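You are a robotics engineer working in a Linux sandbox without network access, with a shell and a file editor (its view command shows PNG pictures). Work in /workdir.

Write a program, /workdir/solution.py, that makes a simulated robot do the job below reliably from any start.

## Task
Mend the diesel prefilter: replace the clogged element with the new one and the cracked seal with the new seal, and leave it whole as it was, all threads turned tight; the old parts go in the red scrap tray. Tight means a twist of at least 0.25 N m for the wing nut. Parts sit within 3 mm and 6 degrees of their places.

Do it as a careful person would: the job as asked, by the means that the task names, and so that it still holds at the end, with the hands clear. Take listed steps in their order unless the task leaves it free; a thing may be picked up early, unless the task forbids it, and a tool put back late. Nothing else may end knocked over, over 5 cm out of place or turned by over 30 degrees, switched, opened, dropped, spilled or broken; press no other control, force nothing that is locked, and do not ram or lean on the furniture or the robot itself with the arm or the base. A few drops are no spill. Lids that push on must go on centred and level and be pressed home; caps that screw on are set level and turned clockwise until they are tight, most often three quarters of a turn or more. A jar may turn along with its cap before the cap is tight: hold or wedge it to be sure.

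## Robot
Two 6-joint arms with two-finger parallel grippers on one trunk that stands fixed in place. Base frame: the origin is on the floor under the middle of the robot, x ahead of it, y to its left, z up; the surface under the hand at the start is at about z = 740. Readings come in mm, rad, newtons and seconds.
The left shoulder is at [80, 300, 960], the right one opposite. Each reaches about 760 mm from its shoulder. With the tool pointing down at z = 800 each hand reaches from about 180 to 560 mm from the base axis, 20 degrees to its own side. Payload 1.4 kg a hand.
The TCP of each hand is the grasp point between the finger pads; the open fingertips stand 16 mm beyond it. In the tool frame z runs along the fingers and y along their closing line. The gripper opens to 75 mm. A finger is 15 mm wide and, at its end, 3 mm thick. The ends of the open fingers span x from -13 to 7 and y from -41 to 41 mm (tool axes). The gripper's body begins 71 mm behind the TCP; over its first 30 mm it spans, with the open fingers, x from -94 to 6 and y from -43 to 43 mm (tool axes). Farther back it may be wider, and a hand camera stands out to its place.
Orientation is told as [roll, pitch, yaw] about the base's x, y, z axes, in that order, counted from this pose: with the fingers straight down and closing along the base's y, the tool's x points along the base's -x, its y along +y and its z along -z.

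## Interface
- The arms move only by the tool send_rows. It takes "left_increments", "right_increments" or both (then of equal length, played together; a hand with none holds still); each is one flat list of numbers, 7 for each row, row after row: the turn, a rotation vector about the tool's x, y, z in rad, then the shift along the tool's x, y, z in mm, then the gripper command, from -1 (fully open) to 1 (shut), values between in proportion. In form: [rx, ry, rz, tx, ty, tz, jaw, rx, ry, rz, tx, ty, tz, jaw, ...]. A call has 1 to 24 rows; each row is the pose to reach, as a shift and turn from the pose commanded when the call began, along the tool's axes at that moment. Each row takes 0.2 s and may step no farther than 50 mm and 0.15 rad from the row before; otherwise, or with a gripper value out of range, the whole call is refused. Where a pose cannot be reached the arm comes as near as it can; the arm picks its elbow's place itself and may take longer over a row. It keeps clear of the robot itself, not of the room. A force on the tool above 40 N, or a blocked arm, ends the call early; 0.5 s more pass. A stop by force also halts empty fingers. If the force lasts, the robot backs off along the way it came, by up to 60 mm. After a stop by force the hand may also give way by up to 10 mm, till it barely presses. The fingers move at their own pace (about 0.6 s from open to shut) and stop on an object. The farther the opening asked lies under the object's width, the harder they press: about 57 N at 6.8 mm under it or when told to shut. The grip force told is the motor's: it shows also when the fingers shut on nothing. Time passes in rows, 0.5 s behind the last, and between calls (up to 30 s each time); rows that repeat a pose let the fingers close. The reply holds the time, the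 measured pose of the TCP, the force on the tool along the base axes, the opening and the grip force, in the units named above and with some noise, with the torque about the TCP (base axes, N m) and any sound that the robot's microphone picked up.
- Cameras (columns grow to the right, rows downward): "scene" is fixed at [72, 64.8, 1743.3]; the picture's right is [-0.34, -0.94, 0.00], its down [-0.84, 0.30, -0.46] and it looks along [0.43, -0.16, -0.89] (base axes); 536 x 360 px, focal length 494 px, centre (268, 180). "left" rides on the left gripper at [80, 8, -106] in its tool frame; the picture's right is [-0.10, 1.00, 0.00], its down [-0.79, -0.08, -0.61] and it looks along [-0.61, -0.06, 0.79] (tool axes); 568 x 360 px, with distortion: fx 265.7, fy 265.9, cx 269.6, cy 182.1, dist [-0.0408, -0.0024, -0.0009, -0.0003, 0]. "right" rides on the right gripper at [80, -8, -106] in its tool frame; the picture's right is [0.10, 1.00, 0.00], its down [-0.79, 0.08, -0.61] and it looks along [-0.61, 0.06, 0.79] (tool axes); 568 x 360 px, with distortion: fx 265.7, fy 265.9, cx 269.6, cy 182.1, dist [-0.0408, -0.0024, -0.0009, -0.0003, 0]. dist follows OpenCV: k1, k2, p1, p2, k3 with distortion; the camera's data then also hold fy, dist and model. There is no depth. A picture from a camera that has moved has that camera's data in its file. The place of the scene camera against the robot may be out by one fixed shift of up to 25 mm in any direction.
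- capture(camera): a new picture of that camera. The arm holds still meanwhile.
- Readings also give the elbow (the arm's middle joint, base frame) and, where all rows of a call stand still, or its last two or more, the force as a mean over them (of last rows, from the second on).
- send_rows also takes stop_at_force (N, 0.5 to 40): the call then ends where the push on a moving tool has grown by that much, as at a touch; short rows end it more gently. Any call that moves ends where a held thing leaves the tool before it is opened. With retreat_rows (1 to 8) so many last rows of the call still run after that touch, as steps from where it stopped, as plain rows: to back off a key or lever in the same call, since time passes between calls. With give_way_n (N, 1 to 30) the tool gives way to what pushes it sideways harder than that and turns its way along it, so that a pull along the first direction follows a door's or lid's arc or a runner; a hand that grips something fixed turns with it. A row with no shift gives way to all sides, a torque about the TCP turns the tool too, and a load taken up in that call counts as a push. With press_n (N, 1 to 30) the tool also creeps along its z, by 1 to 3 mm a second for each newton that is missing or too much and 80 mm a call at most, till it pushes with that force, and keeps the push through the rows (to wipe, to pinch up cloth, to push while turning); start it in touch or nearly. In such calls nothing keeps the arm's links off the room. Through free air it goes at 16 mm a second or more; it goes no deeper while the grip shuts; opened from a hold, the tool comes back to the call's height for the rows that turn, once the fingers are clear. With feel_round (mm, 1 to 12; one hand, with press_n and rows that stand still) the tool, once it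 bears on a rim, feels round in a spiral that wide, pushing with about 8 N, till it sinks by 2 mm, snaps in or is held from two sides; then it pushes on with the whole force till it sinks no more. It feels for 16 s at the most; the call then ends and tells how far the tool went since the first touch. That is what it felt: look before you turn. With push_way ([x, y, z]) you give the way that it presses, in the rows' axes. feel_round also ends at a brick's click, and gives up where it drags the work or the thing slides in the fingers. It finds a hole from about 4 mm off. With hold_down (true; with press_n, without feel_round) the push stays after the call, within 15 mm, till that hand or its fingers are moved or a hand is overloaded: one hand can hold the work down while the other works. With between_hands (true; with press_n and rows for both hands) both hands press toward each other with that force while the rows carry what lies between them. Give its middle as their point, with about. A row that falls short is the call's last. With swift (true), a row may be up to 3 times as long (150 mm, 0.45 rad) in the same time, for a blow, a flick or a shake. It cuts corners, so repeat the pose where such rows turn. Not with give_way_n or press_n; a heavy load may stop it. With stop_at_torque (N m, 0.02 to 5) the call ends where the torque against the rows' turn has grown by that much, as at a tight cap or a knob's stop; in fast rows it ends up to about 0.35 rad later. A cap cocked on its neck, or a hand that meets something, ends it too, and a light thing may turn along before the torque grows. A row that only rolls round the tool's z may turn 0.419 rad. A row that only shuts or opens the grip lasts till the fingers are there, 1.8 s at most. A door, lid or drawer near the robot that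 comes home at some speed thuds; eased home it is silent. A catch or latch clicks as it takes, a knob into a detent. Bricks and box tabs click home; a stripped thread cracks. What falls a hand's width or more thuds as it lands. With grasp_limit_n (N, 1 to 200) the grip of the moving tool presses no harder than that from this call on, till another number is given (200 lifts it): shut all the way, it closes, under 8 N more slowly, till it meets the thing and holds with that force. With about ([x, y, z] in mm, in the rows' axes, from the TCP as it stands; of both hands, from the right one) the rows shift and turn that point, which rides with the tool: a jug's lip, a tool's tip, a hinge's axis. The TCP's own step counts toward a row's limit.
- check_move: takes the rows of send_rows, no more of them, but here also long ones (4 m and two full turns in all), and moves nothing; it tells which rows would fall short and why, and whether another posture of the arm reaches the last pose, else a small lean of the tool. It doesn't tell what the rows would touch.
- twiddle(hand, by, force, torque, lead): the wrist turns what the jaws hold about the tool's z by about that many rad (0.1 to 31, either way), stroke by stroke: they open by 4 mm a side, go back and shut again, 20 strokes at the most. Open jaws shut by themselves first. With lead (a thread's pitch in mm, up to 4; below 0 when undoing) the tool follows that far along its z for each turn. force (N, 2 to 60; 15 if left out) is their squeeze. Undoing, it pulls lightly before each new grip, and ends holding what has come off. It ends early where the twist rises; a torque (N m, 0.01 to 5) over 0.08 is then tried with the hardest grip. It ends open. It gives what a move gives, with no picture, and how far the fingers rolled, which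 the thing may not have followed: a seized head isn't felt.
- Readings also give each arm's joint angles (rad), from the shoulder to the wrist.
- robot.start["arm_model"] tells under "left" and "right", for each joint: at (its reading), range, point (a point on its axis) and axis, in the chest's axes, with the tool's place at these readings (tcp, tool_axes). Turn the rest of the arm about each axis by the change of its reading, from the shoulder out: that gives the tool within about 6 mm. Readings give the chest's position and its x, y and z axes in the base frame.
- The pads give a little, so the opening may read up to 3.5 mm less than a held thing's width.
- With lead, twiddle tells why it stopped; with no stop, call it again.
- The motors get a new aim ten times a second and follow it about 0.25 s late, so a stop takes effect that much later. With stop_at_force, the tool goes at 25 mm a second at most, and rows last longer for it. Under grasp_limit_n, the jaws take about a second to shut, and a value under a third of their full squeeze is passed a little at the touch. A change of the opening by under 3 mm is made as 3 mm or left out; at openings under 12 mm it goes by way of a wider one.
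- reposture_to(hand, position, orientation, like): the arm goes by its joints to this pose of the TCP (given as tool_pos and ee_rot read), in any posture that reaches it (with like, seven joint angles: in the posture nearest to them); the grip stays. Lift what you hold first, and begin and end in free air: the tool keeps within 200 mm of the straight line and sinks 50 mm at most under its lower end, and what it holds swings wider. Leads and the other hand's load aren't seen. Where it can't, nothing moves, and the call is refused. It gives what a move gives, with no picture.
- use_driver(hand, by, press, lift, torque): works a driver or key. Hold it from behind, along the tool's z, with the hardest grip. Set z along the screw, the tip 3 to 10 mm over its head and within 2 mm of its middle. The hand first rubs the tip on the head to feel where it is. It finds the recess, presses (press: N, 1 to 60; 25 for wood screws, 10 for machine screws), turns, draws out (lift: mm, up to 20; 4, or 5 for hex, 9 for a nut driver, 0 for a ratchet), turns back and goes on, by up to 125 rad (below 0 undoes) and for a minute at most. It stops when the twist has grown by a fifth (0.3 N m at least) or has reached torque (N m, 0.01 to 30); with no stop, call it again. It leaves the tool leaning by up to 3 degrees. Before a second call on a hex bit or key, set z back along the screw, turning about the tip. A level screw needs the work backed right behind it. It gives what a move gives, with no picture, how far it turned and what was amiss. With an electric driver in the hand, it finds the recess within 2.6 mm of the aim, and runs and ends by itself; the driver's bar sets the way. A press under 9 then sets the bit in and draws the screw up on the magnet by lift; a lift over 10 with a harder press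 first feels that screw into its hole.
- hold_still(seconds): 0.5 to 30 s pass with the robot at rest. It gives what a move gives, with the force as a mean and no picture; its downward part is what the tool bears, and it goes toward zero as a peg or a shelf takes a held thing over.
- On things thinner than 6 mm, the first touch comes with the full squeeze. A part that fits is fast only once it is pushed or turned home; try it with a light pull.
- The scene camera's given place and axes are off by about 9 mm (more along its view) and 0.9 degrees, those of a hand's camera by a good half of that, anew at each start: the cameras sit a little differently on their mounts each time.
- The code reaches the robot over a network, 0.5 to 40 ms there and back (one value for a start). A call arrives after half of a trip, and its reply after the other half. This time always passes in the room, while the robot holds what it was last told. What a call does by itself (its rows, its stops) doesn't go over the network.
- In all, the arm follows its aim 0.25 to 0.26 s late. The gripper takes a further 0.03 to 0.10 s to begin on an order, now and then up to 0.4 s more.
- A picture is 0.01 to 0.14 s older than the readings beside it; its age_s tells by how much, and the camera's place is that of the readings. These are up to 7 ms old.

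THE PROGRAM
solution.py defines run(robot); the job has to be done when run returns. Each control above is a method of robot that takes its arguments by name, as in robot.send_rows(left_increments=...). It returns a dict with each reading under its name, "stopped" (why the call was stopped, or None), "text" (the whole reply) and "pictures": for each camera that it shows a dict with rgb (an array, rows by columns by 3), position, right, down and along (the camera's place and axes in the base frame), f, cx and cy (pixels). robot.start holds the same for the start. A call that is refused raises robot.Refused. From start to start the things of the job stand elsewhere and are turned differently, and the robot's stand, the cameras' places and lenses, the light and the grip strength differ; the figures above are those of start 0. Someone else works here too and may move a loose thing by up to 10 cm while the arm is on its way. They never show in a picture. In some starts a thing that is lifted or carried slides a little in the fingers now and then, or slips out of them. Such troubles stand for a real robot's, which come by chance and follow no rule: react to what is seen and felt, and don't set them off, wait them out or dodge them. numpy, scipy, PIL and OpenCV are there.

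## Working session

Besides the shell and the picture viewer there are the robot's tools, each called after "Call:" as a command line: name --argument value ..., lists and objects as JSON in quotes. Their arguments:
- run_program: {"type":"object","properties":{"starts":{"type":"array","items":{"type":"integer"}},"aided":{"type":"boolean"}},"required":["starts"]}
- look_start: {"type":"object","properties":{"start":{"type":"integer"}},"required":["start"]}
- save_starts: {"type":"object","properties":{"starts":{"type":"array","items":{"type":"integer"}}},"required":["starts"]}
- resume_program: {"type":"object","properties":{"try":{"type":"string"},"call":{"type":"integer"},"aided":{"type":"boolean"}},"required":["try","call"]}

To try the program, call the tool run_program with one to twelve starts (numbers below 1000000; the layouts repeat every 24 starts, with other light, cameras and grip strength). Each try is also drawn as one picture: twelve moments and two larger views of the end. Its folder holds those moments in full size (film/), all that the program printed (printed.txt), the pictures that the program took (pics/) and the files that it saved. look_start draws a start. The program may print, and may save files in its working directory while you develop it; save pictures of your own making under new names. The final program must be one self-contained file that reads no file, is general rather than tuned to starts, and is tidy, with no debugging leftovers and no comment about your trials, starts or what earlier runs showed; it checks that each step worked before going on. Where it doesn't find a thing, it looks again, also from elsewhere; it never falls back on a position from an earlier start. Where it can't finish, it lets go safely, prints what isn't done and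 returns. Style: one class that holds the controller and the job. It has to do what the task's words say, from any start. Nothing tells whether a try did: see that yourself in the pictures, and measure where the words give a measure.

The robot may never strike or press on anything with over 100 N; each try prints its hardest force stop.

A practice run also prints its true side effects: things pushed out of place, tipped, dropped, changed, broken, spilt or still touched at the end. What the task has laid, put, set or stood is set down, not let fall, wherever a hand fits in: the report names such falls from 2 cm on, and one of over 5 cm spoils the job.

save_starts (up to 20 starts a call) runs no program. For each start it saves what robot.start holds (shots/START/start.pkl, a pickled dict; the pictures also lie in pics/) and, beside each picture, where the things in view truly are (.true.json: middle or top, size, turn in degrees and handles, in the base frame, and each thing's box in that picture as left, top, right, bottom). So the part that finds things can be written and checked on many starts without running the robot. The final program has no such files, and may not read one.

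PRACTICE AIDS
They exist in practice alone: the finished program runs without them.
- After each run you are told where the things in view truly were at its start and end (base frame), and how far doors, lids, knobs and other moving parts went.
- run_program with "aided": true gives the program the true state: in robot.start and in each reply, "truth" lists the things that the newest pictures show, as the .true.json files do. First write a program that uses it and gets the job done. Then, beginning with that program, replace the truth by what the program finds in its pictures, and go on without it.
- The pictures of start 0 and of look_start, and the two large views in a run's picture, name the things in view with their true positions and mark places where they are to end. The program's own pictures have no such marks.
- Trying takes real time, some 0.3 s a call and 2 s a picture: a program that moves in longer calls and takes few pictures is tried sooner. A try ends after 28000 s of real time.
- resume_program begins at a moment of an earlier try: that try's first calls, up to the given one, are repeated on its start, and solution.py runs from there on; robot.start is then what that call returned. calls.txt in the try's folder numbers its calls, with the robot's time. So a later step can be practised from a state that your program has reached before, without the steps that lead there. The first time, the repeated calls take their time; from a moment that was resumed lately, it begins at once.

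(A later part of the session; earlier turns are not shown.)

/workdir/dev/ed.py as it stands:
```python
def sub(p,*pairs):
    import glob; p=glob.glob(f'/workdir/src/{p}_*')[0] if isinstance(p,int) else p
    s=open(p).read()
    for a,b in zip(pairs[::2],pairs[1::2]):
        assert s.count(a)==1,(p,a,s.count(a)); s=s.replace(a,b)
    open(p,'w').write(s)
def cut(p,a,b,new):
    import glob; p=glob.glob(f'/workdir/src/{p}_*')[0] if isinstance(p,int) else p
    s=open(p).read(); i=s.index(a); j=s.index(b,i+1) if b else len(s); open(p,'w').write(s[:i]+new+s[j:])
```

```bash
cd /workdir && cat src/10_head.py src/20_shapes.py src/25_parts.py src/27_grips.py
```

```text
"""Mend the diesel prefilter: new element, new seal, old parts into the scrap tray.

The filter is bolted down, so it serves as the landmark on which both arms and their
cameras are calibrated. Every part is found by its colours, measured by its edges,
and measured again in the fingers before it is threaded over the stud.
Lengths are in mm, angles in rad, poses are 4 x 4 matrices.
"""
from contextlib import suppress
from dataclasses import dataclass
from itertools import product
from types import SimpleNamespace
from typing import Callable

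import cv2
import numpy as np
from scipy.spatial.transform import Rotation

HANDS = ("right", "left")
BENCH = 740.0
OPEN = 75.0
DEGREE = np.pi / 180
X, Y, Z = np.eye(3)


# ---------------------------------------------------------------- poses

def frame(turn=(0, 0, 0), shift=(0, 0, 0)):
    """Pose(s) from rotation vector(s) and shift(s)."""
    turn, shift = np.broadcast_arrays(np.asarray(turn, float), np.asarray(shift, float))
    pose = np.zeros(turn.shape[:-1] + (4, 4))
    matrices = Rotation.from_rotvec(turn.reshape(-1, 3).copy()).as_matrix()
    pose[..., :3, :3] = matrices.reshape(turn.shape[:-1] + (3, 3))
    pose[..., :3, 3] = shift
    pose[..., 3, 3] = 1
    return pose


def shifted(shift):
    return frame(shift=shift)


def turned(axis, angle):
    return frame(turn=np.multiply.outer(angle, axis))


def step(change):
    """Pose(s) from six numbers: the shift, then the rotation vector."""
    return frame(change[..., 3:], change[..., :3])


def gap(first, second):
    """The six numbers that lead from the first pose to the second, in the first one's axes."""
    between = np.linalg.inv(first) @ second
    turn = Rotation.from_matrix(between[..., :3, :3].reshape(-1, 3, 3)).as_rotvec()
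    return np.concatenate([between[..., :3, 3], turn.reshape(between.shape[:-2] + (3,))], -1)


def carry(pose, points):
    """Points given in a pose's axes, in the axes outside it."""
    return np.atleast_2d(points) @ np.swapaxes(pose[..., :3, :3], -1, -2) + pose[..., None, :3, 3]


def unit(vectors):
    return vectors / (np.linalg.norm(vectors, axis=-1, keepdims=True) + 1e-12)


def wrap(angle, period=2 * np.pi):
    return (angle + period / 2) % period - period / 2


def bearing(vector):
    return np.arctan2(vector[..., 1], vector[..., 0])


def lean(pose):
    """The angle between a pose's z and the vertical."""
    return np.arccos(np.clip(pose[..., 2, 2], -1, 1))


def tool_pose(position, heading, tilt=0.0):
    """The tool pointing down, its camera looking along the heading, tilted toward the heading."""
    return shifted(position) @ turned(Z, heading) @ turned(Y, np.pi - np.asarray(tilt))


def spread(shift, turn, pose=np.eye(4)):
    """Covariance of a pose, in its own axes, from standard deviations in the axes outside it."""
    sizes = np.r_[np.broadcast_to(shift, 3), np.broadcast_to(turn, 3)]
    root = sizes[:, None] * np.kron(np.eye(2), pose[:3, :3])
    return root.T @ root


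def grid(*axes):
    return np.stack(np.meshgrid(*axes, indexing="ij"), -1).reshape(-1, len(axes)).astype(float)



# ---------------------------------------------------------------- shapes
# An edge is a row of ten numbers: point, direction, and the change in red, green, blue and
# saturation that is expected when it is crossed from left to right (all zero: any change).

BRIGHTER = np.array([0.33, 0.34, 0.33, 0])
WARMER = np.array([0.8, 0.2, -1, 0])
REDDER = np.array([1.0, -1, 0, 0])
MORE_RED = np.array([1.0, 0, 0, 0])
PALER = np.array([0.0, 0, 0, -1])
ANY = np.zeros(4)
WOOD, GREY, WHITE, CHARCOAL, BLACK, RED, BLUE, GREEN, YELLOW = range(9)
FACING, BESIDE = 0, 1


def line(start, end, count, change):
    start, end = np.asarray(start, float), np.asarray(end, float)
    points = start + np.outer((np.arange(count) + 0.7) / (count + 0.4), end - start)
    return np.c_[points, np.tile(np.r_[unit(end - start), change], (count, 1))]


def circle(radius, height, count, centre=(0, 0)):
    angle = (np.arange(count) + 0.5) * 2 * np.pi / count
    return np.c_[centre[0] + radius * np.cos(angle), centre[1] + radius * np.sin(angle),
                 np.full(count, height)]


def rim(radius, height, count, change, centre=(0, 0)):
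    return np.c_[circle(radius, height, count, centre), np.cross(Z, circle(1, 0, count)),
                 np.tile(change, (count, 1))]


def around(edges, inside, eye):
    """The edges, directed so that the eye has the point inside on their left."""
    points, directions = edges[:, :3], edges[:, 3:6]
    sense = np.sign((np.cross(directions, eye - points) * (points - inside)).sum(1))
    return np.c_[points, directions * sense[:, None], edges[:, 6:]]


def drum(radius, foot, top, eye, change):
    """The outline of an upright cylinder."""
    edges = []
    for height, open_end in ((foot, eye[2] < foot), (top, eye[2] > top)):
        end = rim(radius, height, int(12 + 1.5 * radius), change)
        edges.append(end[(end[:, :2] @ eye[:2] > radius ** 2) != open_end])
    half = np.arccos(min(1.0, radius / (np.hypot(*eye[:2]) + 1e-9)))
    if half > 0.6:
        for angle in bearing(eye) + np.array([half, -half]):
            side = radius * np.array([np.cos(angle), np.sin(angle)])
            edges.append(line([*side, foot], [*side, top], int((top - foot) / 4.5), change))
    return around(np.concatenate(edges), Z * (foot + top) / 2, eye)


def bore(radius, foot, top, eye, change):
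    """The mouth of a hole, at the end that is turned to the eye."""
    height = top if eye[2] > top else foot
    edges = around(rim(radius, height, 14, change), Z * height, eye)
    return edges if abs(unit(eye - Z * (foot + top) / 2)[2]) > 0.45 else edges[:0]


def slab(low, high, eye, spacing, change, taper=0.0):
    """The outline of a flat box between two corners, its foot set in by the taper."""
    corners = np.array([low[:2], (high[0], low[1]), high[:2], (low[0], high[1])], float)
    sides = []
    for start, end in zip(corners, np.roll(corners, -1, 0)):
        side = line([*start, high[2]], [*end, high[2]], int(np.hypot(*(end - start)) / spacing), change)
        outward = np.cross(side[0, 3:6], Z)
        down = (low[2] - high[2]) * Z - taper * outward
        if (eye - side[0, :3]) @ np.cross(down, side[0, 3:6]) > 0:
            side[:, :3] += down
        sides.append(side)
    return np.concatenate(sides)


def hoop(radius, thickness, height, eye, change, sparse):
    """The outline of a ring whose section is a rounded square, sparse where its shadow lies."""
    edges = rim(radius, height, 48, change)
    points, directions = edges[:, :3], edges[:, 3:6]
    across = unit(np.cross(directions, eye - points))
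    across *= thickness * (1 + 0.45 * across[:, 2:] ** 2 * (1 - across[:, 2:] ** 2))
    edges = np.r_[np.c_[points + across, directions, edges[:, 6:]],
                  np.c_[points - across, -directions, edges[:, 6:]]]
    return edges[(edges[:, 2] > height - thickness / 3) | (np.arange(len(edges)) % sparse == 0)]


def behind(points, eye, cylinder, grown=0.0):
    """Which points an upright cylinder (x, y, radius, foot, top) hides from the eye."""
    x, y, radius, foot, top = cylinder
    ray = eye - points + 1e-9
    ends = (np.array([[foot - grown], [top + grown]]) - points[:, 2]) / ray[:, 2]
    first, last = np.maximum(ends.min(0), 0), np.minimum(ends.max(0), 1)
    offset = points[:, :2] - (x, y)
    nearest = np.clip(-(offset * ray[:, :2]).sum(1) / (ray[:, :2] ** 2).sum(1), first, last)
    miss = np.linalg.norm(offset + nearest[:, None] * ray[:, :2], axis=1)
    return (first < last) & (miss < radius + grown)


def distance(shape, points):
    """How far points, given in a thing's axes, lie outside its cylinders and boxes."""
    def outside(*excess):
        return (np.sqrt(sum(np.maximum(part, 0) ** 2 for part in excess))
                + np.minimum(np.max(excess, axis=0), 0))

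    x, y, z = points.T
    return np.min(
        [outside(np.hypot(x - at_x, y - at_y) - radius, np.maximum(foot - z, z - top))
         for at_x, at_y, radius, foot, top in shape.cylinders]
        + [outside(*(np.abs(carry(np.linalg.inv(middle), points)) - half).T)
           for middle, half in shape.boxes], axis=0)


def box(low, high, pose=np.eye(4)):
    """A box between two corners, as the pose of its middle and its half sizes."""
    return pose @ shifted(np.add(low, high) / 2), np.subtract(high, low) / 2


def skin(low, high, spacing):
    """Points on the faces of a box."""
    points = grid(*(np.linspace(a, b, int((b - a) / spacing) + 2) for a, b in zip(low, high)))
    return points[((points == low) | (points == high)).any(1)]


def patch(points, colour, weight, normals=(0, 0, 0), kind=FACING):
    """Where a colour is expected or, with a negative weight, not expected.

    A point counts where its normal faces the eye (zero: always) or, if it lies beside
    the thing, where its normal stands across the view.
    """
    points = np.atleast_2d(points)
    return np.c_[points, np.broadcast_to(normals, points.shape),
                 np.tile([colour, weight / len(points), kind], (len(points), 1))]


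def mantle(radius, heights, colour, weight, kind=FACING):
    """Patches round an upright cylinder."""
    return np.concatenate([patch(circle(radius, height, 12), colour, weight / len(heights),
                                 circle(1, 0, 12), kind) for height in heights])


def lid(radius, height, sense, colour, weight):
    """Patches on a cylinder's end: its colour inside the rim, and another one outside."""
    return np.concatenate([patch(circle(0.6 * radius, height, 5), colour, weight / 4, sense * Z),
                           patch(circle(radius - 2.5, height, 9), colour, weight / 2, sense * Z),
                           patch(circle(radius + 5, height, 9), colour, -weight / 2, sense * Z)])


# ---------------------------------------------------------------- the gripper

FINGER_OUTLINE = np.array([
    (6.4, 20.5, -46), (6.1, 13.3, -28), (5.2, 7.3, -11), (5.2, 5.5, 0), (5.05, 2.7, 15.5),
    (4.5, 1.6, 16), (4.5, 0.25, 16), (-6.5, 0.25, 15.8), (-15.7, 0.1, 5), (-28.6, 0.75, -10),
    (-48.3, 2.1, -32)])
FINGERTIP = 16.0


def finger_edges(opening):
    edges = []
    for side in (1, -1):
        outline = (FINGER_OUTLINE + Y * opening / 2) * (1, side, 1)
        edges += [line(a, b, 4, side * BRIGHTER) for a, b in zip(outline, outline[1:])]
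    return np.concatenate(edges)


def gripper_balls(opening):
    """Balls (x, y, z, radius) in the tool's axes that stand for fingers, rail, camera and wrist.

    The radii at the fingertips are negative: they are placed exactly, and may touch lightly.
    """
    front, back = FINGER_OUTLINE[:5], FINGER_OUTLINE[:6:-1]
    finger = []
    for z in (16, 12, 7, 1, -6, -14, -22, -30, -38, -46):
        last, first = np.interp(z, front[:, 2], front[:, 0]), np.interp(z, back[:, 2], back[:, 0])
        first -= max(0, back[0, 2] - z)
        thickness = np.interp(z, front[:, 2], front[:, 1])
        for share in np.linspace(0, 1, int((last - first) / 11) + 2):
            x = first + share * (last - first)
            finger += [(x, opening / 2, z), (x, opening / 2 + thickness * (0.5 + share / 2), z)]
    half = max(58, opening / 2 + 31)
    points = np.r_[finger, np.multiply(finger, (1, -1, 1)),
                   grid(np.linspace(-94, 7, 10), np.linspace(-half, half, 13), [-55]),
                   grid([-94, 7], np.linspace(-half, half, 13), [-72, -90]),
                   grid(np.linspace(-80, -7, 5), [-half, half], [-72, -90])]
    return np.r_[np.c_[points, np.interp(points[:, 2], (-55, -14, 12), (0, -3, -10))],
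                 grid([-45], [0], [-110, -140], [32]), grid([-45], [0], [-180, -220], [45]),
                 grid([5, 25, 45, 65], [-10, 10], [-123], [7]), grid([85], [-14, 14], [-120], [20])]


# ---------------------------------------------------------------- the things
# Each thing's origin is in the middle of its foot, with z up as it stands in the filter.

SEAL_RADIUS = 26.0
SPIGOT_TOP, STUD_TOP = 63.0, 161.0
PITCH, NUT_FREE = 1.25, 155.5
WING = np.array([(9.5, 3.6), (14.5, 4.6), (22.4, 12), (21.5, 22.3), (14.7, 22.4), (9.5, 14.8)])
SEATS = {"old seal": 50, "new seal": 50, "old element": 63, "new element": 63,
         "collar": 123, "bowl": 56, "nut": 148}
RINGS = ("old seal", "new seal")


@dataclass
class Shape:
    """What a thing looks like, what room it takes, and how it can lie on the bench."""

    edges: Callable
    patches: list
    colour: int
    middle: tuple
    cylinders: list = ()
    boxes: list = ()
    rests: list = (np.eye(4),)
    symmetry: float = 0.0
    stride: float = 6.0
    yaw_stride: float = 0.25
    hollow: float = 8.0

    def __post_init__(self):
        self.patches = np.concatenate(self.patches)
        self.shell = np.concatenate(
            [circle(radius, height, 4 * int(radius / 6 + 1), (x, y))
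             for x, y, radius, foot, top in self.cylinders for height in (foot, top)]
            + [carry(middle, skin(-half, half, 1000)) for middle, half in self.boxes] + [[(0, 0, 0)]])
        self.bounds = self.shell.min(0), self.shell.max(0)


def head_edges(eye):
    washers = [rim(7.95, 10, 10, -BRIGHTER, centre) for centre in product((-37, 37), (-62, 62))]
    return np.concatenate([
        slab((-49.5, -74.55, 3.2), (49.5, 74.55, 7.4), eye, 5, WARMER),
        slab((-47.95, -45.1, 9.1), (-36.15, 45.1, 9.1), eye, 3.9, -BRIGHTER),
        rim(33.6, 34, 16, ANY), *washers])


def nut_edges(eye):
    hub = drum(8.85, 0.6, 13.8, eye, PALER)
    edges = [hub[np.abs(hub[:, 0]) > 4], bore(4.4, 0, 13.8, eye, BRIGHTER)]
    for side in (1, -1):
        corners = np.c_[np.zeros(len(WING)), WING * (side, 1)]
        for start, end in zip(corners, corners[1:]):
            in_view = side * np.cross(end - start, X) @ (eye - start) > 0
            face = 2.1 * X * np.sign(eye[0]) * (-1 if in_view else 1)
            edge = line(start + face, end + face, int(np.linalg.norm(end - start) / 2), PALER)
            edges.append(around(edge, corners.mean(0), eye))
    return np.concatenate(edges)


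def collar_edges(eye):
    return np.r_[drum(16.95, 0.9, 2.7, eye, ANY), drum(11.6, 3, 19, eye, ANY),
                 bore(6.3, 0, 19, eye, BRIGHTER)]


def bowl_edges(eye):
    top = rim(27.4, 91.7, 48, ANY)
    return np.r_[drum(27.75, 83, 91.8, eye, ANY), bore(4.6, 83, 92, eye, ANY),
                 top[top[:, :2] @ unit(eye[:2]) > 12]]


def leaflet_edges(eye):
    left, right = carry(LEAFLET_FACE, [(0, 210, 0), (0, 210, 200), (0, -210, 0), (0, -210, 200)]
                        ).reshape(2, 2, 3)
    return np.r_[line(left[1], left[0], 12, -PALER), line(left[0], right[0], 40, -PALER),
                 line(right[0], right[1], 12, -PALER)]


def lying(height, middle, pitch=np.pi / 2):
    """The pose of a thing that has fallen over, with the middle of its axis at this height."""
    return frame(pitch * Y, height * Z) @ shifted(-middle * Z)


def element_edges(eye):
    caps, pleats = (drum(radius, 0.3, 59.7, eye, ANY) for radius in (20.3, 19.85))
    end = rim(20.25, 59.5 if eye[2] > 30 else 0.5, 40, ANY)
    return np.r_[caps[caps[:, 5] == 0], pleats[pleats[:, 5] != 0], bore(6.4, 0, 60, eye, BRIGHTER),
                 end[end[:, :2] @ unit(eye[:2]) > 9]]


def element(pleats, caps):
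    return Shape(
        element_edges,
        [*caps, mantle(20, (9, 30, 51), pleats, 2), mantle(26, (10, 30, 50), pleats, -3, BESIDE),
         patch([(0, 0, -9), (0, 0, 69)], pleats, -0.4, [-Z, Z], BESIDE)],
        pleats, (0, 0, 30), cylinders=[(0, 0, 20.3, 0, 60)], rests=[np.eye(4), lying(20.3, 30)])


def seal(colour, change, sparse, rests):
    return Shape(
        lambda eye: hoop(SEAL_RADIUS, 3, 3, eye, change, sparse),
        [patch(circle(SEAL_RADIUS, 3, 24), colour, 2), patch(circle(15, 3, 8), colour, -0.5),
         patch(circle(35, 3, 12), colour, -0.5)],
        colour, (0, 0, 3), cylinders=[(*at[:2], 3, 0.5, 5.5) for at in circle(SEAL_RADIUS, 0, 20)],
        rests=rests, stride=4, hollow=26)


LEAFLET_FACE = frame(30 * DEGREE * Y, -96 * X)
BARE_BENCH = patch(np.r_[circle(15, 0, 4), circle(45, 0, 8)], WOOD, 1)
TRAY_RIM = slab((-63.5, -93.3, 30), (63.5, 93.3, 30), Z, 30, ANY)
TRAY_OUTWARD = np.cross(TRAY_RIM[:, 3:6], Z)
SHAPES = {
    "head": Shape(
        head_edges,
        [patch(grid([-2, 2], [-68, -63], [23]), BLUE, 2, unit(0.6 * Z - Y)),
         patch(grid([-2, 2], [63, 68], [23]), RED, 2, unit(0.6 * Z + Y)),
         patch(grid([-42], [-42, 42], [9]), WHITE, 0.5),
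         patch(grid([-44, -30, 22, 44], [-69, -50, 50, 69], [8]), GREY, 3),
         patch(grid([-58, 58], [-66, -40, 40, 66], [4]), WOOD, 1.5),
         patch(grid([-42, -25, 25, 42], [-83, 83], [4]), WOOD, 1.5)],
        GREY, (0, 0, 4), symmetry=2 * np.pi, stride=9, hollow=15, boxes=[box((-50, -75, 0), (50, 75, 9))],
        cylinders=[(0, 0, 33.6, 8, 34), (0, 0, 27, 34, 50), (0, 0, 25.5, 50, 57.5),
                   (0, 0, 22, 50, SPIGOT_TOP), (0, 0, 5.5, SPIGOT_TOP, 135), (0, 0, 4, 135, STUD_TOP)]
        + [(0, y, 9.5, 12, 30) for y in (-66, -54, -41, 41, 54, 66)]),
    "nut": Shape(
        nut_edges,
        [patch(grid([0], [-19, -14, 14, 19], [12, 18]), YELLOW, 2), mantle(8, [6], YELLOW, 2),
         patch(grid([0], [-29, 29], [8, 18]), YELLOW, -0.8), mantle(15, [2], YELLOW, -1, BESIDE),
         patch(grid([-16, 16], [-19, 19], [14]), YELLOW, -0.8)],
        YELLOW, (0, 0, 7), symmetry=np.pi, stride=4,
        cylinders=[(0, 0, 9.3, 0, 14)] + [(0, y, 2.5, 8, 23) for y in (-20, -16, -12, 12, 16, 20)]),
    "collar": Shape(
        collar_edges,
        [patch(circle(9.5, 19, 8), WHITE, 1), patch(circle(14, 2, 10), GREY, 1),
         patch(circle(23, 1, 12), GREY, -1.5), patch([0, 0, 19], WHITE, -0.2, Z)],
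        GREY, (0, 0, 7), cylinders=[(0, 0, 17, 0, 3), (0, 0, 12, 3, 19)], stride=4),
    "bowl": Shape(
        bowl_edges, [lid(29, 89, 1, GREY, 2), mantle(27, [87], GREY, 0.5),
                     mantle(27, (20, 60), GREY, -0.5)],
        GREY, (0, 0, 86), cylinders=[(0, 0, 27.8, 0, 92)]),
    "old element": element(BLACK, [
        patch(circle(14, 60, 8), BLACK, -1, Z), patch(circle(2, 60, 3), BLACK, 0.4, Z),
        patch(circle(14, 0, 8), BLACK, -1, -Z), patch(circle(2, 0, 3), BLACK, 0.4, -Z)]),
    "new element": element(YELLOW, [lid(20, 60, 1, GREY, 1), lid(20, 0, -1, GREY, 1)]),
    "old seal": seal(CHARCOAL, MORE_RED, 3, [np.eye(4)]),
    "new seal": seal(GREEN, REDDER, 1, [np.eye(4), shifted(12 * Z)]),
    "rest": Shape(
        lambda eye: slab((-15.8, -39.8, 12), (15.8, 39.8, 12), eye, 3, -BRIGHTER),
        [patch(grid([-10, 10], [-35, 0, 35], [12]), WOOD, 1)],
        WOOD, (0, 0, 12), symmetry=np.pi, boxes=[box((-16, -40, 0), (16, 40, 12))]),
    "tray": Shape(
        lambda eye: slab((-63.5, -93.3, 0), (63.5, 93.3, 30), eye, 9, -REDDER, taper=4),
        [patch(TRAY_RIM[:, :3] - 6 * TRAY_OUTWARD - 6 * Z, RED, 2),
         patch(TRAY_RIM[:, :3] + 6 * TRAY_OUTWARD, RED, -1.5, -TRAY_OUTWARD),
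         patch(TRAY_RIM[:, :3] + 6 * TRAY_OUTWARD - 30 * Z, RED, -1.5, TRAY_OUTWARD)],
        RED, (0, 0, 4), symmetry=np.pi, stride=9, yaw_stride=0.15,
        boxes=[box((-65, -95, 0), (65, 95, 4)), box((-65, -95, 0), (-62, 95, 30)),
               box((62, -95, 0), (65, 95, 30)), box((-65, -95, 0), (65, -92, 30)),
               box((-65, 92, 0), (65, 95, 30))]),
    "leaflet": Shape(
        leaflet_edges,
        [patch(carry(LEAFLET_FACE, grid([0], np.linspace(-204, 204, 12), [6, 130])), GREY, 2),
         patch(carry(LEAFLET_FACE, grid([0], [-204, 204], [30, 60, 90])), WHITE, 1),
         patch(carry(LEAFLET_FACE, grid([0], [-222, 222], [40, 70, 100])), WHITE, -1),
         patch(grid([-106], np.linspace(-200, 200, 12), [0]), WOOD, 1.5)],
        GREY, (-60, 0, 62), symmetry=2 * np.pi, stride=16,
        boxes=[box((0, -210, 0), (200, 210, 306), LEAFLET_FACE)]),
}


# ---------------------------------------------------------------- the grips

@dataclass
class Grip:
    """A way to hold a part: the tool's pose in the part's axes, and how the fingers are set."""

    tool: np.ndarray
    gape: float
    width: float
    force: float
    cost: float
    backed: bool = False


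def across(height, pad, tilts, gape, width, force):
    """Grips across an upright part, with a point of the pads on its axis at this height."""
    return [Grip(tool_pose(height * Z, 0, tilt) @ shifted(np.negative(pad)), gape, width, force,
                 cost=8 * abs(tilt + 0.3)) for tilt in tilts]


def by_the_wall():
    """Grips on a ring's wall: upright where the ring is backed from below, else leaning outward."""
    wall = shifted([-SEAL_RADIUS, 0, 3])
    grips = []
    for heading in (np.pi / 2, -np.pi / 2):
        upright = wall @ tool_pose([0, 0, 0], heading, -0.38) @ shifted([3.5, 0, -14])
        leaning = wall @ turned(Y, -0.65) @ tool_pose([0, 0, 12], heading)
        grips += [Grip(upright, 16, 6.3, 25, 0, backed=True), Grip(leaning, 15, 7.5, 25, 1.5)]
    return grips


BEAM_FRONT, BEAM_TOP, MAST, OTHER_ARM = 150.0, 865.0, 80.0, 285.0
NUT_GAPE, NUT_PINCH, NUT_SQUEEZE = 57, 41, 38
CLASP = tool_pose(3 * Z, 0, -0.3) @ shifted(-7 * Z)
SPINS = np.arange(24) * np.pi / 12
TILTS = (-0.3, -0.1, 0.1, 0.3, 0.55, 0.8, 1.05)
GRIPS = {
    "nut": across(16.5, (-2, 0, 5), TILTS, 58, 44.8, 30),
    "bowl": across(72, (-2, 0, 5), TILTS, OPEN, 54.6, 25),
    "collar": across(13, (-1, 0, 11), TILTS, 45, 22.8, 20),
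    "old element": across(46, (-2, 0, 5), TILTS, 60, 39.5, 20),
    "new element": across(46, (-2, 0, 5), TILTS, 60, 39.5, 20),
    "old seal": by_the_wall(),
    "new seal": by_the_wall(),
}
# On the way down the stud: at which heights of its foot a part meets a narrow spot, and with
# which of its own heights; then the height at which it is let go.
GATES = {
    "new seal": ([(66, 0)], 63),
    "new element": ([(STUD_TOP, 0)], SEATS["new element"]),
    "collar": ([(STUD_TOP, 0)], SEATS["collar"]),
    "bowl": ([(145, 0), (75, 86)], SEATS["bowl"]),
    "nut": ([(STUD_TOP, 0)], NUT_FREE),
}


class Setback(Exception):
    """A step did not work out and has to be done again."""
```

```bash
cd /workdir && sed -i "0,/sub(20,/s//sub(25,/" /tmp/e.py && grep -n "FINGERTIP" src/*.py dev/full.py dev/dry.py; python /tmp/e.py && echo applied
```

```text
src/25_parts.py:9:FINGERTIP = 16.0
applied
```

```bash
cd /workdir && cat src/30_class.py src/40_vision.py
```

```text
# ---------------------------------------------------------------- the arms' errors
# What is estimated for each arm, as slices of one vector, and how well it is known beforehand.

OFFSETS, SAG, PLAY, MOUNT, STAND = (slice(6 * i, 6 * i + 6) for i in range(5))
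USUAL_ERRORS = np.zeros(30)
USUAL_ERRORS[PLAY] = np.array([-0.18, -0.02, 0, 0, -0.09, -0.03]) * DEGREE
ERROR_SIZES = np.r_[
    np.full(6, 2.2 * DEGREE),
    np.array([0.01, 0.8, 0.8, 0.8, 0.8, 0.01]) * DEGREE,
    np.array([0.1, 0.05, 0.05, 0.05, 0.08, 0.08]) * DEGREE,
    3.5, 3.5, 7, np.full(3, 0.35 * DEGREE),
    20, 20, 15, 1.2 * DEGREE, 1.2 * DEGREE, 3 * DEGREE]
JOINT_SLACK = np.array([0.06, 0.04, 0.04, 0.06, 0.06, 0.06]) * DEGREE
STIFFNESS = np.array([80, 75, 75, 10, 10, 10]) * 1e3
LAG = np.array([3, 6.5, 5, 4.7, 5, 4]) * 1e-3
DRIFT = np.repeat([3, 0.02], 3)


class PrefilterMender:
    """The controller of both arms, what they see, and the job itself."""

    def __init__(self, robot):
        self.robot = robot
        self.reading = robot.start
        self.arms = [self.build_arm(name) for name in HANDS]
        self.things, self.surveys, self.last_seen, self.setbacks = {}, [], None, 0
        self.random = np.random.default_rng(0)

    # ------------------------------------------------------------ kinematics

    def build_arm(self, name):
        """An arm's link lengths, joint ranges and state, from the model in the first reading."""
        model, used = self.reading["arm_model"][name], [0, 1, 3, 4, 5, 6]
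        chest = np.array(self.reading["chest position"])
        points, axes = np.array(model["point"])[used] + chest, np.array(model["axis"])[used]
        tool = frame(Rotation.from_matrix(np.transpose(model["tool_axes"])).as_rotvec(),
                     model["tcp"] + chest)
        shoulder = np.r_[points[0, :2], points[1, 2]]
        wrist = points[5] + axes[5] * ((points[4] - points[5]) @ axes[5])
        arm = SimpleNamespace(
            name=name, side=np.sign(shoulder[1]), shoulder=shoulder,
            links=np.linalg.norm(np.diff([shoulder, *points[1:4], wrist], axis=0), axis=1),
            wrist=carry(np.linalg.inv(tool), wrist)[0], limits=None,
            errors=USUAL_ERRORS.copy(), doubt=np.diag(ERROR_SIZES ** 2),
            sightings=[], finger_sightings=[], play=np.zeros(6), slack=np.zeros(6), trimmed=np.zeros(6),
            gain=np.ones(3, np.float32), width=OPEN, at_home=False, load=None, grip=None, hold=None)
        joints = self.inverse(arm, tool)[0]
        own_axes = gap(tool, self.forward(arm, joints + 0.1 * np.eye(6)))[:, 3:] @ tool[:3, :3].T
        sense = np.sign((own_axes * axes).sum(1))
        room = np.array(model["range"])[used].T - np.array(model["at"])[used]
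        arm.limits = np.sort(joints + sense * room, axis=0)
        arm.aim = self.read_pose(arm)
        arm.joints = arm.goal = self.inverse(arm, arm.aim)[0]
        picture = self.reading["pictures"][name]
        axes = np.c_[picture["right"], picture["down"], picture["along"]]
        camera = frame(Rotation.from_matrix(axes).as_rotvec(), picture["position"])
        arm.mount = np.linalg.inv(arm.aim) @ camera
        return arm

    def read(self, arm, what):
        return np.array(self.reading[f"{arm.name}_{what}"], float)

    def opening(self, arm):
        return float(self.read(arm, "opening"))

    def read_pose(self, arm):
        turn = Rotation.from_euler("xyz", self.read(arm, "ee_rot")).as_rotvec()
        return frame(turn, self.read(arm, "tool_pos")) @ turned(Y, np.pi)

    @staticmethod
    def forward(arm, joints):
        """The tool's pose at these joint angles, for a faultless arm."""
        pitches = np.cumsum(joints[..., 1:4], -1)
        out = arm.links[0] + np.sin(pitches) @ arm.links[1:]
        up = np.cos(pitches) @ arm.links[1:]
        return (frame(np.multiply.outer(joints[..., 0], Z), arm.shoulder)
                @ frame(np.multiply.outer(pitches[..., 2], Y), np.stack([out, 0 * out, up], -1))
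                @ turned(X, joints[..., 4]) @ turned(Z, joints[..., 5]) @ shifted(-arm.wrist))

    @staticmethod
    def inverse(arm, pose):
        """Joint angles for a pose, and the angle left to the nearest limit (negative: no reach)."""
        wrist = carry(pose, arm.wrist)[..., 0, :] - arm.shoulder
        swing = bearing(wrist)
        local = turned(Z, -swing) @ pose
        pitch = np.arctan2(local[..., 0, 2], local[..., 2, 2]) % (2 * np.pi)
        inset, upper, fore, hand = arm.links
        out = np.hypot(wrist[..., 0], wrist[..., 1]) - inset - hand * np.sin(pitch)
        up = wrist[..., 2] - hand * np.cos(pitch)
        stretch = (out ** 2 + up ** 2 - upper ** 2 - fore ** 2) / (2 * upper * fore)
        elbow = np.arccos(np.clip(stretch, -1, 1))
        lift = np.arctan2(out, up) - np.arctan2(fore * np.sin(elbow), upper + fore * np.cos(elbow))
        joints = np.stack([swing, lift, elbow, pitch - lift - elbow,
                           -np.arcsin(np.clip(local[..., 1, 2], -1, 1)),
                           np.arctan2(local[..., 1, 0], local[..., 1, 1])], -1)
        if arm.limits is None:
            return joints, None
        room = np.minimum(joints - arm.limits[0], arm.limits[1] - joints).min(-1)
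        return joints, np.minimum(room, elbow - 0.3)

    @staticmethod
    def joint_errors(errors, joints, play):
        """How far the joints truly stand from their readings: offset, sag and play."""
        upper, fore, hand = np.moveaxis(np.sin(np.cumsum(joints[..., 1:4], -1)), -1, 0)
        weight = np.stack([0 * hand, 0.55 * upper + 0.4 * fore + 0.1 * hand, fore + 0.3 * hand,
                           hand, np.sin(joints[..., 4]), 0 * hand], -1)
        return errors[OFFSETS] + errors[SAG] * weight + errors[PLAY] * play

    @staticmethod
    def stand(arm, errors):
        return shifted(arm.shoulder) @ step(errors[STAND]) @ shifted(-arm.shoulder)

    def true_pose(self, arm, errors, joints, play):
        true_joints = joints + self.joint_errors(errors, joints, play)
        return self.stand(arm, errors) @ self.forward(arm, true_joints)

    def tool(self, arm):
        """Where the tool truly is."""
        return self.true_pose(arm, arm.errors, arm.joints + arm.slack, arm.play)

    def solve(self, arm, pose):
        """The joint readings at which the tool truly has this pose, and the room to the limits."""
        true_joints, room = self.inverse(arm, np.linalg.inv(self.stand(arm, arm.errors)) @ pose)
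        joints = true_joints
        for _ in range(2):
            joints = true_joints - self.joint_errors(arm.errors, joints, arm.play)
        joints = joints - arm.slack
        spare = np.minimum(joints - arm.limits[0], arm.limits[1] - joints).min(-1)
        return joints, np.minimum(np.minimum(spare, joints[..., 2] - 0.3), room)

    # ------------------------------------------------------------ moving

    def note(self, reply):
        """Take in a reply's readings."""
        self.reading = reply
        for arm in self.arms:
            joints = self.inverse(arm, self.read_pose(arm))[0]
            self.track(arm, joints)

    @staticmethod
    def track(arm, joints):
        """Follow on which side each joint's play is taken up."""
        moved = joints - arm.joints
        arm.play = np.clip(arm.play + moved / 0.004, -1, 1)
        arm.slack = arm.slack * np.exp(-np.abs(moved).max() / 0.5)
        arm.joints = joints

    def send(self, arm, path, widths=None, **options):
        """Play a path of joint angles, one row each. Returns why it was stopped, or None.

        Each joint's aim runs ahead by as much as friction makes the joint trail it.
        """
        path = np.atleast_2d(path)
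        widths = np.broadcast_to(arm.width if widths is None else widths, len(path))
        ahead, aims = np.zeros(6), []
        for before, joints in zip(np.vstack([arm.goal, path]), path):
            ahead = np.clip(ahead + (joints - before) / 0.003, -1, 1)
            aims.append(joints + LAG * ahead)
        poses = self.forward(arm, np.array(aims))
        if np.allclose(path, arm.goal, atol=1e-7):
            poses[:] = arm.aim
        for first in range(0, len(poses), 24):
            part = slice(first, first + 24)
            rows = gap(arm.aim, poses[part])
            rows = np.c_[rows[:, 3:], rows[:, :3], np.clip(1 - 2 * widths[part] / OPEN, -1, 1)]
            self.reading = self.robot.send_rows(
                **{f"{arm.name}_increments": rows.round(7).ravel().tolist()}, **options)
            arm.aim, arm.goal, arm.width = poses[part][-1], path[part][-1], widths[part][-1]
            stopped = self.reading["stopped"]
            if "out of reach" in self.reading["text"]:
                stopped = stopped or "out of reach"
            if stopped:
                self.take_over(arm, self.reading)
            else:
                if np.abs(path[part] - arm.joints).max() > 0.05:
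                    miss = self.inverse(arm, self.read_pose(arm))[0] - arm.goal
                    for joints in path[part]:
                        self.track(arm, joints + miss)
                self.note(self.reading)
            if arm.load and ("left the tool" in (stopped or "") or self.opening(arm) < 2.5):
                name, arm.load, self.last_seen = arm.load, None, (self.tool(arm) @ arm.hold)[:3, 3]
                raise Setback(f"the {name} has slipped out of the fingers")
            if stopped:
                return stopped
        return None

    def take_over(self, arm, reply):
        """Go on from where a stopped call has left the arm."""
        self.note(reply)
        arm.aim, arm.goal, arm.trimmed = self.read_pose(arm), arm.joints, np.zeros(6)

    def trim(self, arm):
        """Put most of what the hand is off its path down to drift, as far as drift can go."""
        miss = gap(self.forward(arm, arm.goal), self.read_pose(arm))
        size = np.linalg.norm(miss / DRIFT)
        total = arm.trimmed + miss * size ** 2 / (1 + size ** 2)
        self.retrim(arm, total / max(1, np.linalg.norm(total / DRIFT) / 2.3))

    @staticmethod
    def retrim(arm, total):
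        arm.aim, arm.trimmed, arm.goal = arm.aim @ step(total - arm.trimmed), total, arm.joints

    def goal_tool(self, arm):
        """Where the tool would truly be if it followed its path exactly."""
        return self.true_pose(arm, arm.errors, arm.goal + arm.slack, arm.play)

    def paced(self, arm, corners, pace, turn=0.115):
        """Rows along a path of joint angles, none longer than the pace."""
        corners = np.vstack([arm.goal, corners])
        fine = np.vstack([corners[:1]] + [np.linspace(a, b, 13)[1:]
                                          for a, b in zip(corners, corners[1:])])
        poses = self.forward(arm, fine)
        steps = np.linalg.norm(gap(poses[:-1], poses[1:]).reshape(-1, 2, 3), axis=2)
        return self.rows_by_time(fine, (steps / (pace, turn)).max(1))

    @staticmethod
    def rows_by_time(path, durations):
        time = np.r_[0, np.cumsum(durations + 1e-9)]
        moments = np.linspace(0, time[-1], int(np.ceil(time[-1])) + 1)[1:]
        return np.transpose([np.interp(moments, time, column) for column in path.T])

    def glide(self, arm, goal, pace=20.0, rest=0, **options):
        """Move the tool in a straight line."""
        start = self.goal_tool(arm)
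        poses = start @ step(np.outer(np.linspace(0, 1, 9)[1:], gap(start, goal)))
        path = self.paced(arm, self.solve(arm, poses)[0], pace)
        return self.send(arm, np.vstack([path] + [path[-1:]] * rest), **options)

    def settle(self, arm, goal, aside, point=(0, 0, 0), height=3.5, tries=6):
        """Nudge the arm until a point on the tool is no farther aside of its goal than this.

        The last millimetres are made with the wrist, whose friction counts least.
        """
        for attempt in range(tries + 1):
            self.trim(arm)
            tool = self.tool(arm)
            miss = (carry(goal, point) - carry(tool, point))[0]
            near = abs(miss[2]) < height and np.linalg.norm(gap(tool, goal)[3:]) < 0.025
            if near and np.hypot(*miss[:2]) < aside:
                return True
            if attempt == tries:
                return False
            joints = self.solve(arm, goal)[0]
            if near and np.hypot(*miss[:2]) < 3.5:
                bends = 0.01 * np.eye(6)[3:5]
                bent = self.true_pose(arm, arm.errors, arm.joints + arm.slack + bends, arm.play)
                ways = carry(bent, point)[:, 0] - carry(tool, point)
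                joints = arm.joints + np.linalg.solve(ways[:, :2].T, miss[:2]) @ bends
            self.send(arm, self.paced(arm, joints, 20))

    def bearing_down(self, arm, pose, force):
        """The joints' aim at which the soft arm, held at this pose, pushes straight down."""
        joints = self.solve(arm, pose)[0]
        rise = (self.forward(arm, joints + 1e-4 * np.eye(6)) - self.forward(arm, joints))[:, 2, 3]
        return joints - force * rise / 1e-4 / STIFFNESS

    def jaws(self, arm, width, rows=2, **options):
        """Open or shut the fingers where the hand stands. Returns the opening reached."""
        self.send(arm, np.tile(arm.goal, (rows, 1)), width, **options)
        return self.opening(arm)

    # ------------------------------------------------------------ seeing

    def look(self, arm):
        """A picture of this arm's camera, its colours set by the wood of the bench."""
        picture = self.robot.capture(camera=arm.name)["pictures"][arm.name]
        image = cv2.GaussianBlur(np.asarray(picture["rgb"], np.float32), (0, 0), 0.6)
        red, blue = self.tints(image)
        wood = (red > 0.12) & (red < 0.5) & (blue < -0.2) & (blue > -0.7) & (image[..., 0] > 60)
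        if wood.mean() > 0.05:
            arm.gain = np.float32([163, 125, 86]) / np.median(image[wood], axis=0)
        image = image * arm.gain
        red, blue = self.tints(image)
        view = SimpleNamespace(arm=arm, lens=picture, colours=None, opening=self.opening(arm),
                               image=np.dstack([image, 25 * red - 50 * blue]),
                               joints=arm.joints, play=arm.play, slack=arm.slack)
        view.clear = self.clear_of_fingers(view)
        return view

    @staticmethod
    def tints(image):
        logs = np.log(image[..., :3] + 10)
        return logs[..., 0] - logs[..., 1], logs[..., 2] - logs[..., 1]

    def colours(self, view):
        """For each colour and pixel: 1 where it is that colour, -1 where not, 0 where unknown."""
        if view.colours is None:
            red, blue = self.tints(view.image)
            light = view.image[..., :3].mean(2)
            grey = (0.24 - np.hypot(red - 0.02, blue + 0.02)) / 0.06
            wood = np.minimum((1 - np.hypot((red - 0.29) / 0.2, (blue + 0.38) / 0.2)) / 0.25,
                              (light - 55) / 15)
            maps = np.clip([
                wood, grey, np.minimum(grey, (light - 125) / 25),
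                np.minimum(grey, (30 - np.abs(light - 55)) / 12), (36 - view.image[..., 0]) / 10,
                np.minimum(red - 0.58, blue + 0.38) / 0.1,
                np.minimum((blue - 0.25) / 0.1, (light - 42) / 10),
                np.minimum(-0.15 - red, -0.15 - blue) / 0.1,
                (-0.62 - blue) / 0.08], -1, 1)
            maps = np.array([cv2.GaussianBlur(layer, (0, 0), 1.0) for layer in maps])
            view.colours = np.pad(maps * view.clear, ((0, 0), (1, 1), (1, 1)))
        return view.colours

    def view_tool(self, view):
        return self.true_pose(view.arm, view.arm.errors, view.joints + view.slack, view.play)

    def camera(self, view):
        return self.view_tool(view) @ view.arm.mount @ step(view.arm.errors[MOUNT])

    @staticmethod
    def project(view, points):
        """Pixels of points given in the camera's axes."""
        lens = view.lens
        depth = np.maximum(points[..., 2], 0.6 * np.hypot(points[..., 0], points[..., 1]) + 1e-6)
        x, y = points[..., 0] / depth, points[..., 1] / depth
        k1, k2, p1, p2, k3 = lens["dist"]
        square = x * x + y * y
        scale = 1 + square * (k1 + square * (k2 + square * k3))
        column = lens["f"] * (x * scale + 2 * p1 * x * y + p2 * (square + 2 * x * x))
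        row = lens["fy"] * (y * scale + 2 * p2 * x * y + p1 * (square + 2 * y * y))
        return np.stack([column + lens["cx"] - 0.5, row + lens["cy"] - 0.5], -1)

    def clear_of_fingers(self, view):
        """The pixels that the gripper leaves free."""
        to_camera = np.linalg.inv(view.arm.mount @ step(view.arm.errors[MOUNT]))
        finger = np.r_[[(7, 31, -73), (7, 25, -55)], FINGER_OUTLINE, [(-90, 2, -71)]]
        outlines = [(finger + Y * view.opening / 2) * (1, side, 1) for side in (1, -1)]
        outlines.append([(7, -62, -69), (7, 62, -69), (7, 62, -130), (7, -62, -130)])
        covered = np.zeros(view.image.shape[:2], np.uint8)
        for outline in outlines:
            pixels = self.project(view, carry(to_camera, outline))
            cv2.fillPoly(covered, [np.round(pixels).astype(np.int32)], 1)
        covered[[0, -1]] = covered[:, [0, -1]] = 1
        return cv2.dilate(covered, np.ones((7, 7), np.uint8)) == 0

    def in_sight(self, view, points, but=()):
        """Which points the camera sees past the fingers and past the known things."""
        camera = self.camera(view)
        pixels = self.project(view, carry(np.linalg.inv(camera), points))
        pixels = np.clip(np.round(pixels), 0, np.array(view.clear.shape[::-1]) - 1).astype(int)
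        held = {view.arm.load: self.view_tool(view) @ view.arm.hold} if view.arm.load else {}
        return view.clear[pixels[:, 1], pixels[:, 0]] & ~self.hidden(camera[:3, 3], points, but, held)

    def hidden(self, eye, points, but=(), held=()):
        """Which points the known things hide from the eye."""
        hidden = np.zeros(len(points), bool)
        for name, pose in {**self.things, **dict(held)}.items():
            if name not in but:
                local = carry(np.linalg.inv(pose), np.r_[points, [eye]])
                for solid in SHAPES[name].cylinders:
                    hidden |= behind(local[:-1], local[-1], solid, 1.5) & ~self.touches(local[:-1], solid)
                    hidden |= behind(local[:-1], local[-1], solid, -0.7)
        return hidden

    @staticmethod
    def touches(points, solid):
        x, y, radius, foot, top = solid
        return ((np.hypot(points[:, 0] - x, points[:, 1] - y) < radius + 2)
                & (points[:, 2] > foot - 2) & (points[:, 2] < top + 2))

    def visible_edges(self, view, name, pose):
        """A thing's edges that this view can show, in the thing's axes."""
        eye = carry(np.linalg.inv(pose), self.camera(view)[:3, 3])[0]
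        edges = SHAPES[name].edges(eye)
        seen = self.in_sight(view, carry(pose, edges[:, :3]), but=[name])
        for solid in SHAPES[name].cylinders:
            seen &= ~behind(edges[:, :3], eye, solid, -0.7)
        return edges[seen]

    def trace(self, view, relative, edges, reach):
        """Search across each edge. Returns the pixels found, their normals, and which count."""
        pixels = self.project(view, carry(relative, edges[:, :3]))
        along = unit(self.project(view, carry(relative, edges[:, :3] + 0.1 * edges[:, 3:6]))
                     - pixels)
        normals = along[:, ::-1] * (-1, 1)
        offsets = np.arange(-reach - 1, reach + 1.01, 0.25)
        across = pixels[:, None] + offsets[:, None] * normals[:, None]
        profile = sum(cv2.remap(view.image, np.float32(across + k * along[:, None]), None,
                                cv2.INTER_LINEAR, borderMode=cv2.BORDER_REPLICATE)
                      for k in (-1, 0, 1)) / 3
        slope, offsets = (profile[:, 6:] - profile[:, :-6]) / 1.5, offsets[3:-3]
        strength = np.where(edges[:, 6:].any(1)[:, None], (slope * edges[:, None, 6:]).sum(2),
                            np.linalg.norm(slope, axis=2) / np.sqrt(3))
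        before, at, after = strength[:, :-2], strength[:, 1:-1], strength[:, 2:]
        merit = at * (at >= before) * (at >= after) * np.exp(-0.5 * (offsets[1:-1] / reach) ** 2)
        best = np.arange(len(edges)), merit.argmax(1)
        fine = (before - after)[best] / (2 * (before - 2 * at + after)[best] - 1e-9)
        found = offsets[1:-1][best[1]] + 0.25 * np.clip(fine, -1, 1)
        return pixels + found[:, None] * normals, normals, merit[best] > 3

    def align(self, view, edges_of, expected, doubt, start, reaches=(5, 3, 2, 1.5)):
        """Fit a pose to the edges in the view, given where it is expected and how surely.

        Returns the pose, the share and number of edges that match, and what the picture
        alone tells: an information matrix and its pull away from the fitted pose.
        """
        pose, prior, to_camera = start, np.linalg.inv(doubt), np.linalg.inv(self.camera(view))
        for reach in reaches:
            edges, relative = edges_of(pose), to_camera @ pose
            if len(edges) < 6:
                return SimpleNamespace(pose=start, share=0, count=0)
            pixels, normals, found = self.trace(view, relative, edges, reach)
            trials = relative @ step(np.r_[np.zeros((1, 6)), 1e-4 * np.eye(6)])
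            misses = ((self.project(view, carry(trials, edges[:, :3])) - pixels) * normals).sum(2)
            miss, slope = misses[0], (misses[1:] - misses[0]).T / 1e-4
            change, back = np.zeros(6), gap(pose, expected)
            for scale in np.geomspace(reach, reach / 4, 6):
                weighted = slope.T * 1.5 * found / (1 + ((miss + slope @ change) / scale) ** 2)
                change = np.linalg.solve(weighted @ slope + prior, prior @ back - weighted @ miss)
            pose, miss = pose @ step(change), miss + slope @ change
        matched = found & (np.abs(miss) < 0.9)
        return SimpleNamespace(pose=pose, share=matched.mean(), count=matched.sum(),
                               information=weighted @ slope, pull=-weighted @ miss)

    def likeness(self, view, patches, poses):
        """How well the colours in the view suit each pose, from -1 to 1."""
        total = np.zeros(len(poses))
        for first in range(0, len(poses), 4000):
            relative = np.linalg.inv(self.camera(view)) @ poses[first:first + 4000]
            points = carry(relative, patches[:, :3])
            normals = patches[:, 3:6] @ np.swapaxes(relative[:, :3, :3], 1, 2)
            maps = self.colours(view)
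            pixels = np.clip(self.project(view, points) + 1.5, 0,
                             np.array(maps.shape[:0:-1]) - 1).astype(int)
            slant = (normals * unit(points)).sum(2)
            weights = patches[:, 7] * np.where(patches[:, 8] == BESIDE, abs(slant) < 0.27, slant <= 0)
            values = maps[patches[:, 6].astype(int), pixels[..., 1], pixels[..., 0]]
            total[first:first + 4000] = (values * weights).sum(1) / np.abs(weights).sum(1)
        return total

    def home_in(self, view, patches, pose, doubt):
        """The pose near this one that suits the colours best, by narrowing random trials."""
        mean, cloud, prior = np.zeros(6), doubt, np.linalg.inv(doubt)
        for _ in range(7):
            trials = mean + self.random.normal(size=(600, 6)) @ np.linalg.cholesky(cloud).T
            trials[0] = mean
            merit = (self.likeness(view, patches, pose @ step(trials))
                     - 0.004 * ((trials @ prior) * trials).sum(1))
            best = trials[np.argsort(-merit)[:30]]
            mean, cloud = best[:10].mean(0), np.cov(best.T) + 0.002 * doubt
        return pose @ step(mean)

    # ------------------------------------------------------------ calibrating

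    def sight_fingers(self, view):
        """Measure from the open fingers how the camera sits on the hand."""
        arm, tool, edges = view.arm, self.view_tool(view), finger_edges(view.opening)
        swings = gap(np.eye(4), arm.mount @ step(np.diag(ERROR_SIZES[MOUNT]))
                     @ np.linalg.inv(arm.mount))
        starts = [(0, 0, 0)] if arm.finger_sightings else product((-1.2, 0, 1.2), repeat=3)
        fits = [self.align(view, lambda _: edges, tool, swings.T @ swings,
                           tool @ step(np.array(start) @ swings[:3]), (12, 7, 4, 2, 1.5))
                for start in starts]
        fit = max(fits, key=lambda fit: fit.share)
        if fit.share > 0.7:
            arm.finger_sightings.append(self.sighting(view, fit, spread(0.1, 0.001)))
            self.calibrate(arm)
            view.clear = self.clear_of_fingers(view)

    def sighting(self, view, fit, slack):
        """What a fit tells about the arm: a pose seen from the camera, and its weight."""
        doubt = np.linalg.inv(fit.information + np.linalg.inv(spread(30, 0.3)))
        seen = np.linalg.inv(self.camera(view)) @ fit.pose
        return SimpleNamespace(joints=view.joints, play=view.play, seen=seen,
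                               bias=doubt @ fit.pull,
                               weight=np.linalg.inv(np.linalg.cholesky(doubt + slack)))

    def head_miss(self, arm, errors, joints, play, seen):
        """How far from its place the head appears with these errors."""
        camera = self.true_pose(arm, errors, joints, play) @ arm.mount @ step(errors[MOUNT])
        return gap(self.things["head"], camera @ seen)

    def calibrate(self, arm):
        """Estimate the arm's errors from all sightings of the head and of the fingers."""
        def stacked(sightings, field):
            return np.array([getattr(sighting, field) for sighting in sightings])

        def misses(errors):
            rows = [gap(np.eye(4), arm.mount @ step(errors[MOUNT]) @ sighting.seen)
                    for sighting in arm.finger_sightings]
            if arm.sightings:
                rows += list(self.head_miss(arm, errors, *(
                    stacked(arm.sightings, field) for field in ("joints", "play", "seen"))))
            return np.einsum("nij,nj->ni", weights, rows + biases)

        everything = arm.finger_sightings + arm.sightings
        weights, biases = stacked(everything, "weight"), stacked(everything, "bias")
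        for attempt in range(3):
            miss = misses(arm.errors)
            trust = np.repeat(1 / (1 + (miss ** 2).sum(1) / 20 * (attempt > 0)), 6)
            slope = np.transpose([(misses(arm.errors + 1e-3 * nudge) - miss).ravel() / 1e-3
                                  for nudge in np.diag(ERROR_SIZES)])
            doubt = np.linalg.inv(slope.T @ (slope * trust[:, None]) + np.eye(30))
            pull = slope.T @ (trust * miss.ravel()) + (arm.errors - USUAL_ERRORS) / ERROR_SIZES
            arm.errors = arm.errors - ERROR_SIZES * (doubt @ pull)
        arm.doubt = doubt * np.outer(ERROR_SIZES, ERROR_SIZES)

    def sight_head(self, view, stack=("head",), start=None):
        """Fix the camera's place by the filter's head, and by parts that sit centred on it."""
        arm, head = view.arm, self.things["head"]

        def edges_of(pose):
            known = dict(self.things)
            moved = pose @ np.linalg.inv(head)
            self.things = {name: moved @ place for name, place in known.items()}
            edges = [self.visible_edges(view, name, self.things[name])
                     + SEATS.get(name, 0) * np.eye(10)[2] for name in stack]
            self.things = known
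            return np.concatenate(edges)

        seen = np.linalg.inv(self.camera(view)) @ head
        joints = view.joints + view.slack
        by_errors = np.transpose([self.head_miss(arm, arm.errors + nudge, joints, view.play, seen)
                                  for nudge in 1e-5 * np.eye(30)]) / 1e-5
        by_slack = self.head_miss(arm, arm.errors, joints + np.diag(JOINT_SLACK), view.play, seen).T
        doubt = by_errors @ arm.doubt @ by_errors.T + 6 * by_slack @ by_slack.T + spread(0.3, 0.001)
        if start is None:
            patches = np.concatenate([SHAPES[name].patches + SEATS.get(name, 0) * np.eye(9)[2]
                                      for name in stack])
            vague = np.trace(doubt[:3, :3]) > 4 ** 2
            start = self.home_in(view, patches, head, doubt) if vague else head
        fit = self.align(view, edges_of, head, doubt, start, (7, 5, 3, 2, 1.5))
        if fit.share < 0.6 or fit.count < 45:
            return False
        sighting = self.sighting(view, fit, by_slack @ by_slack.T)
        arm.sightings.append(sighting)
        self.calibrate(arm)
        miss = self.head_miss(arm, arm.errors, view.joints, view.play, sighting.seen)
        miss = sighting.weight.T @ sighting.weight @ (miss + sighting.bias)
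        view.slack = -JOINT_SLACK * (by_slack.T @ miss)
        if view.joints is arm.joints:
            arm.slack = view.slack
        return True

    def seat(self, name):
        return self.things["head"] @ shifted(SEATS[name] * Z)
```

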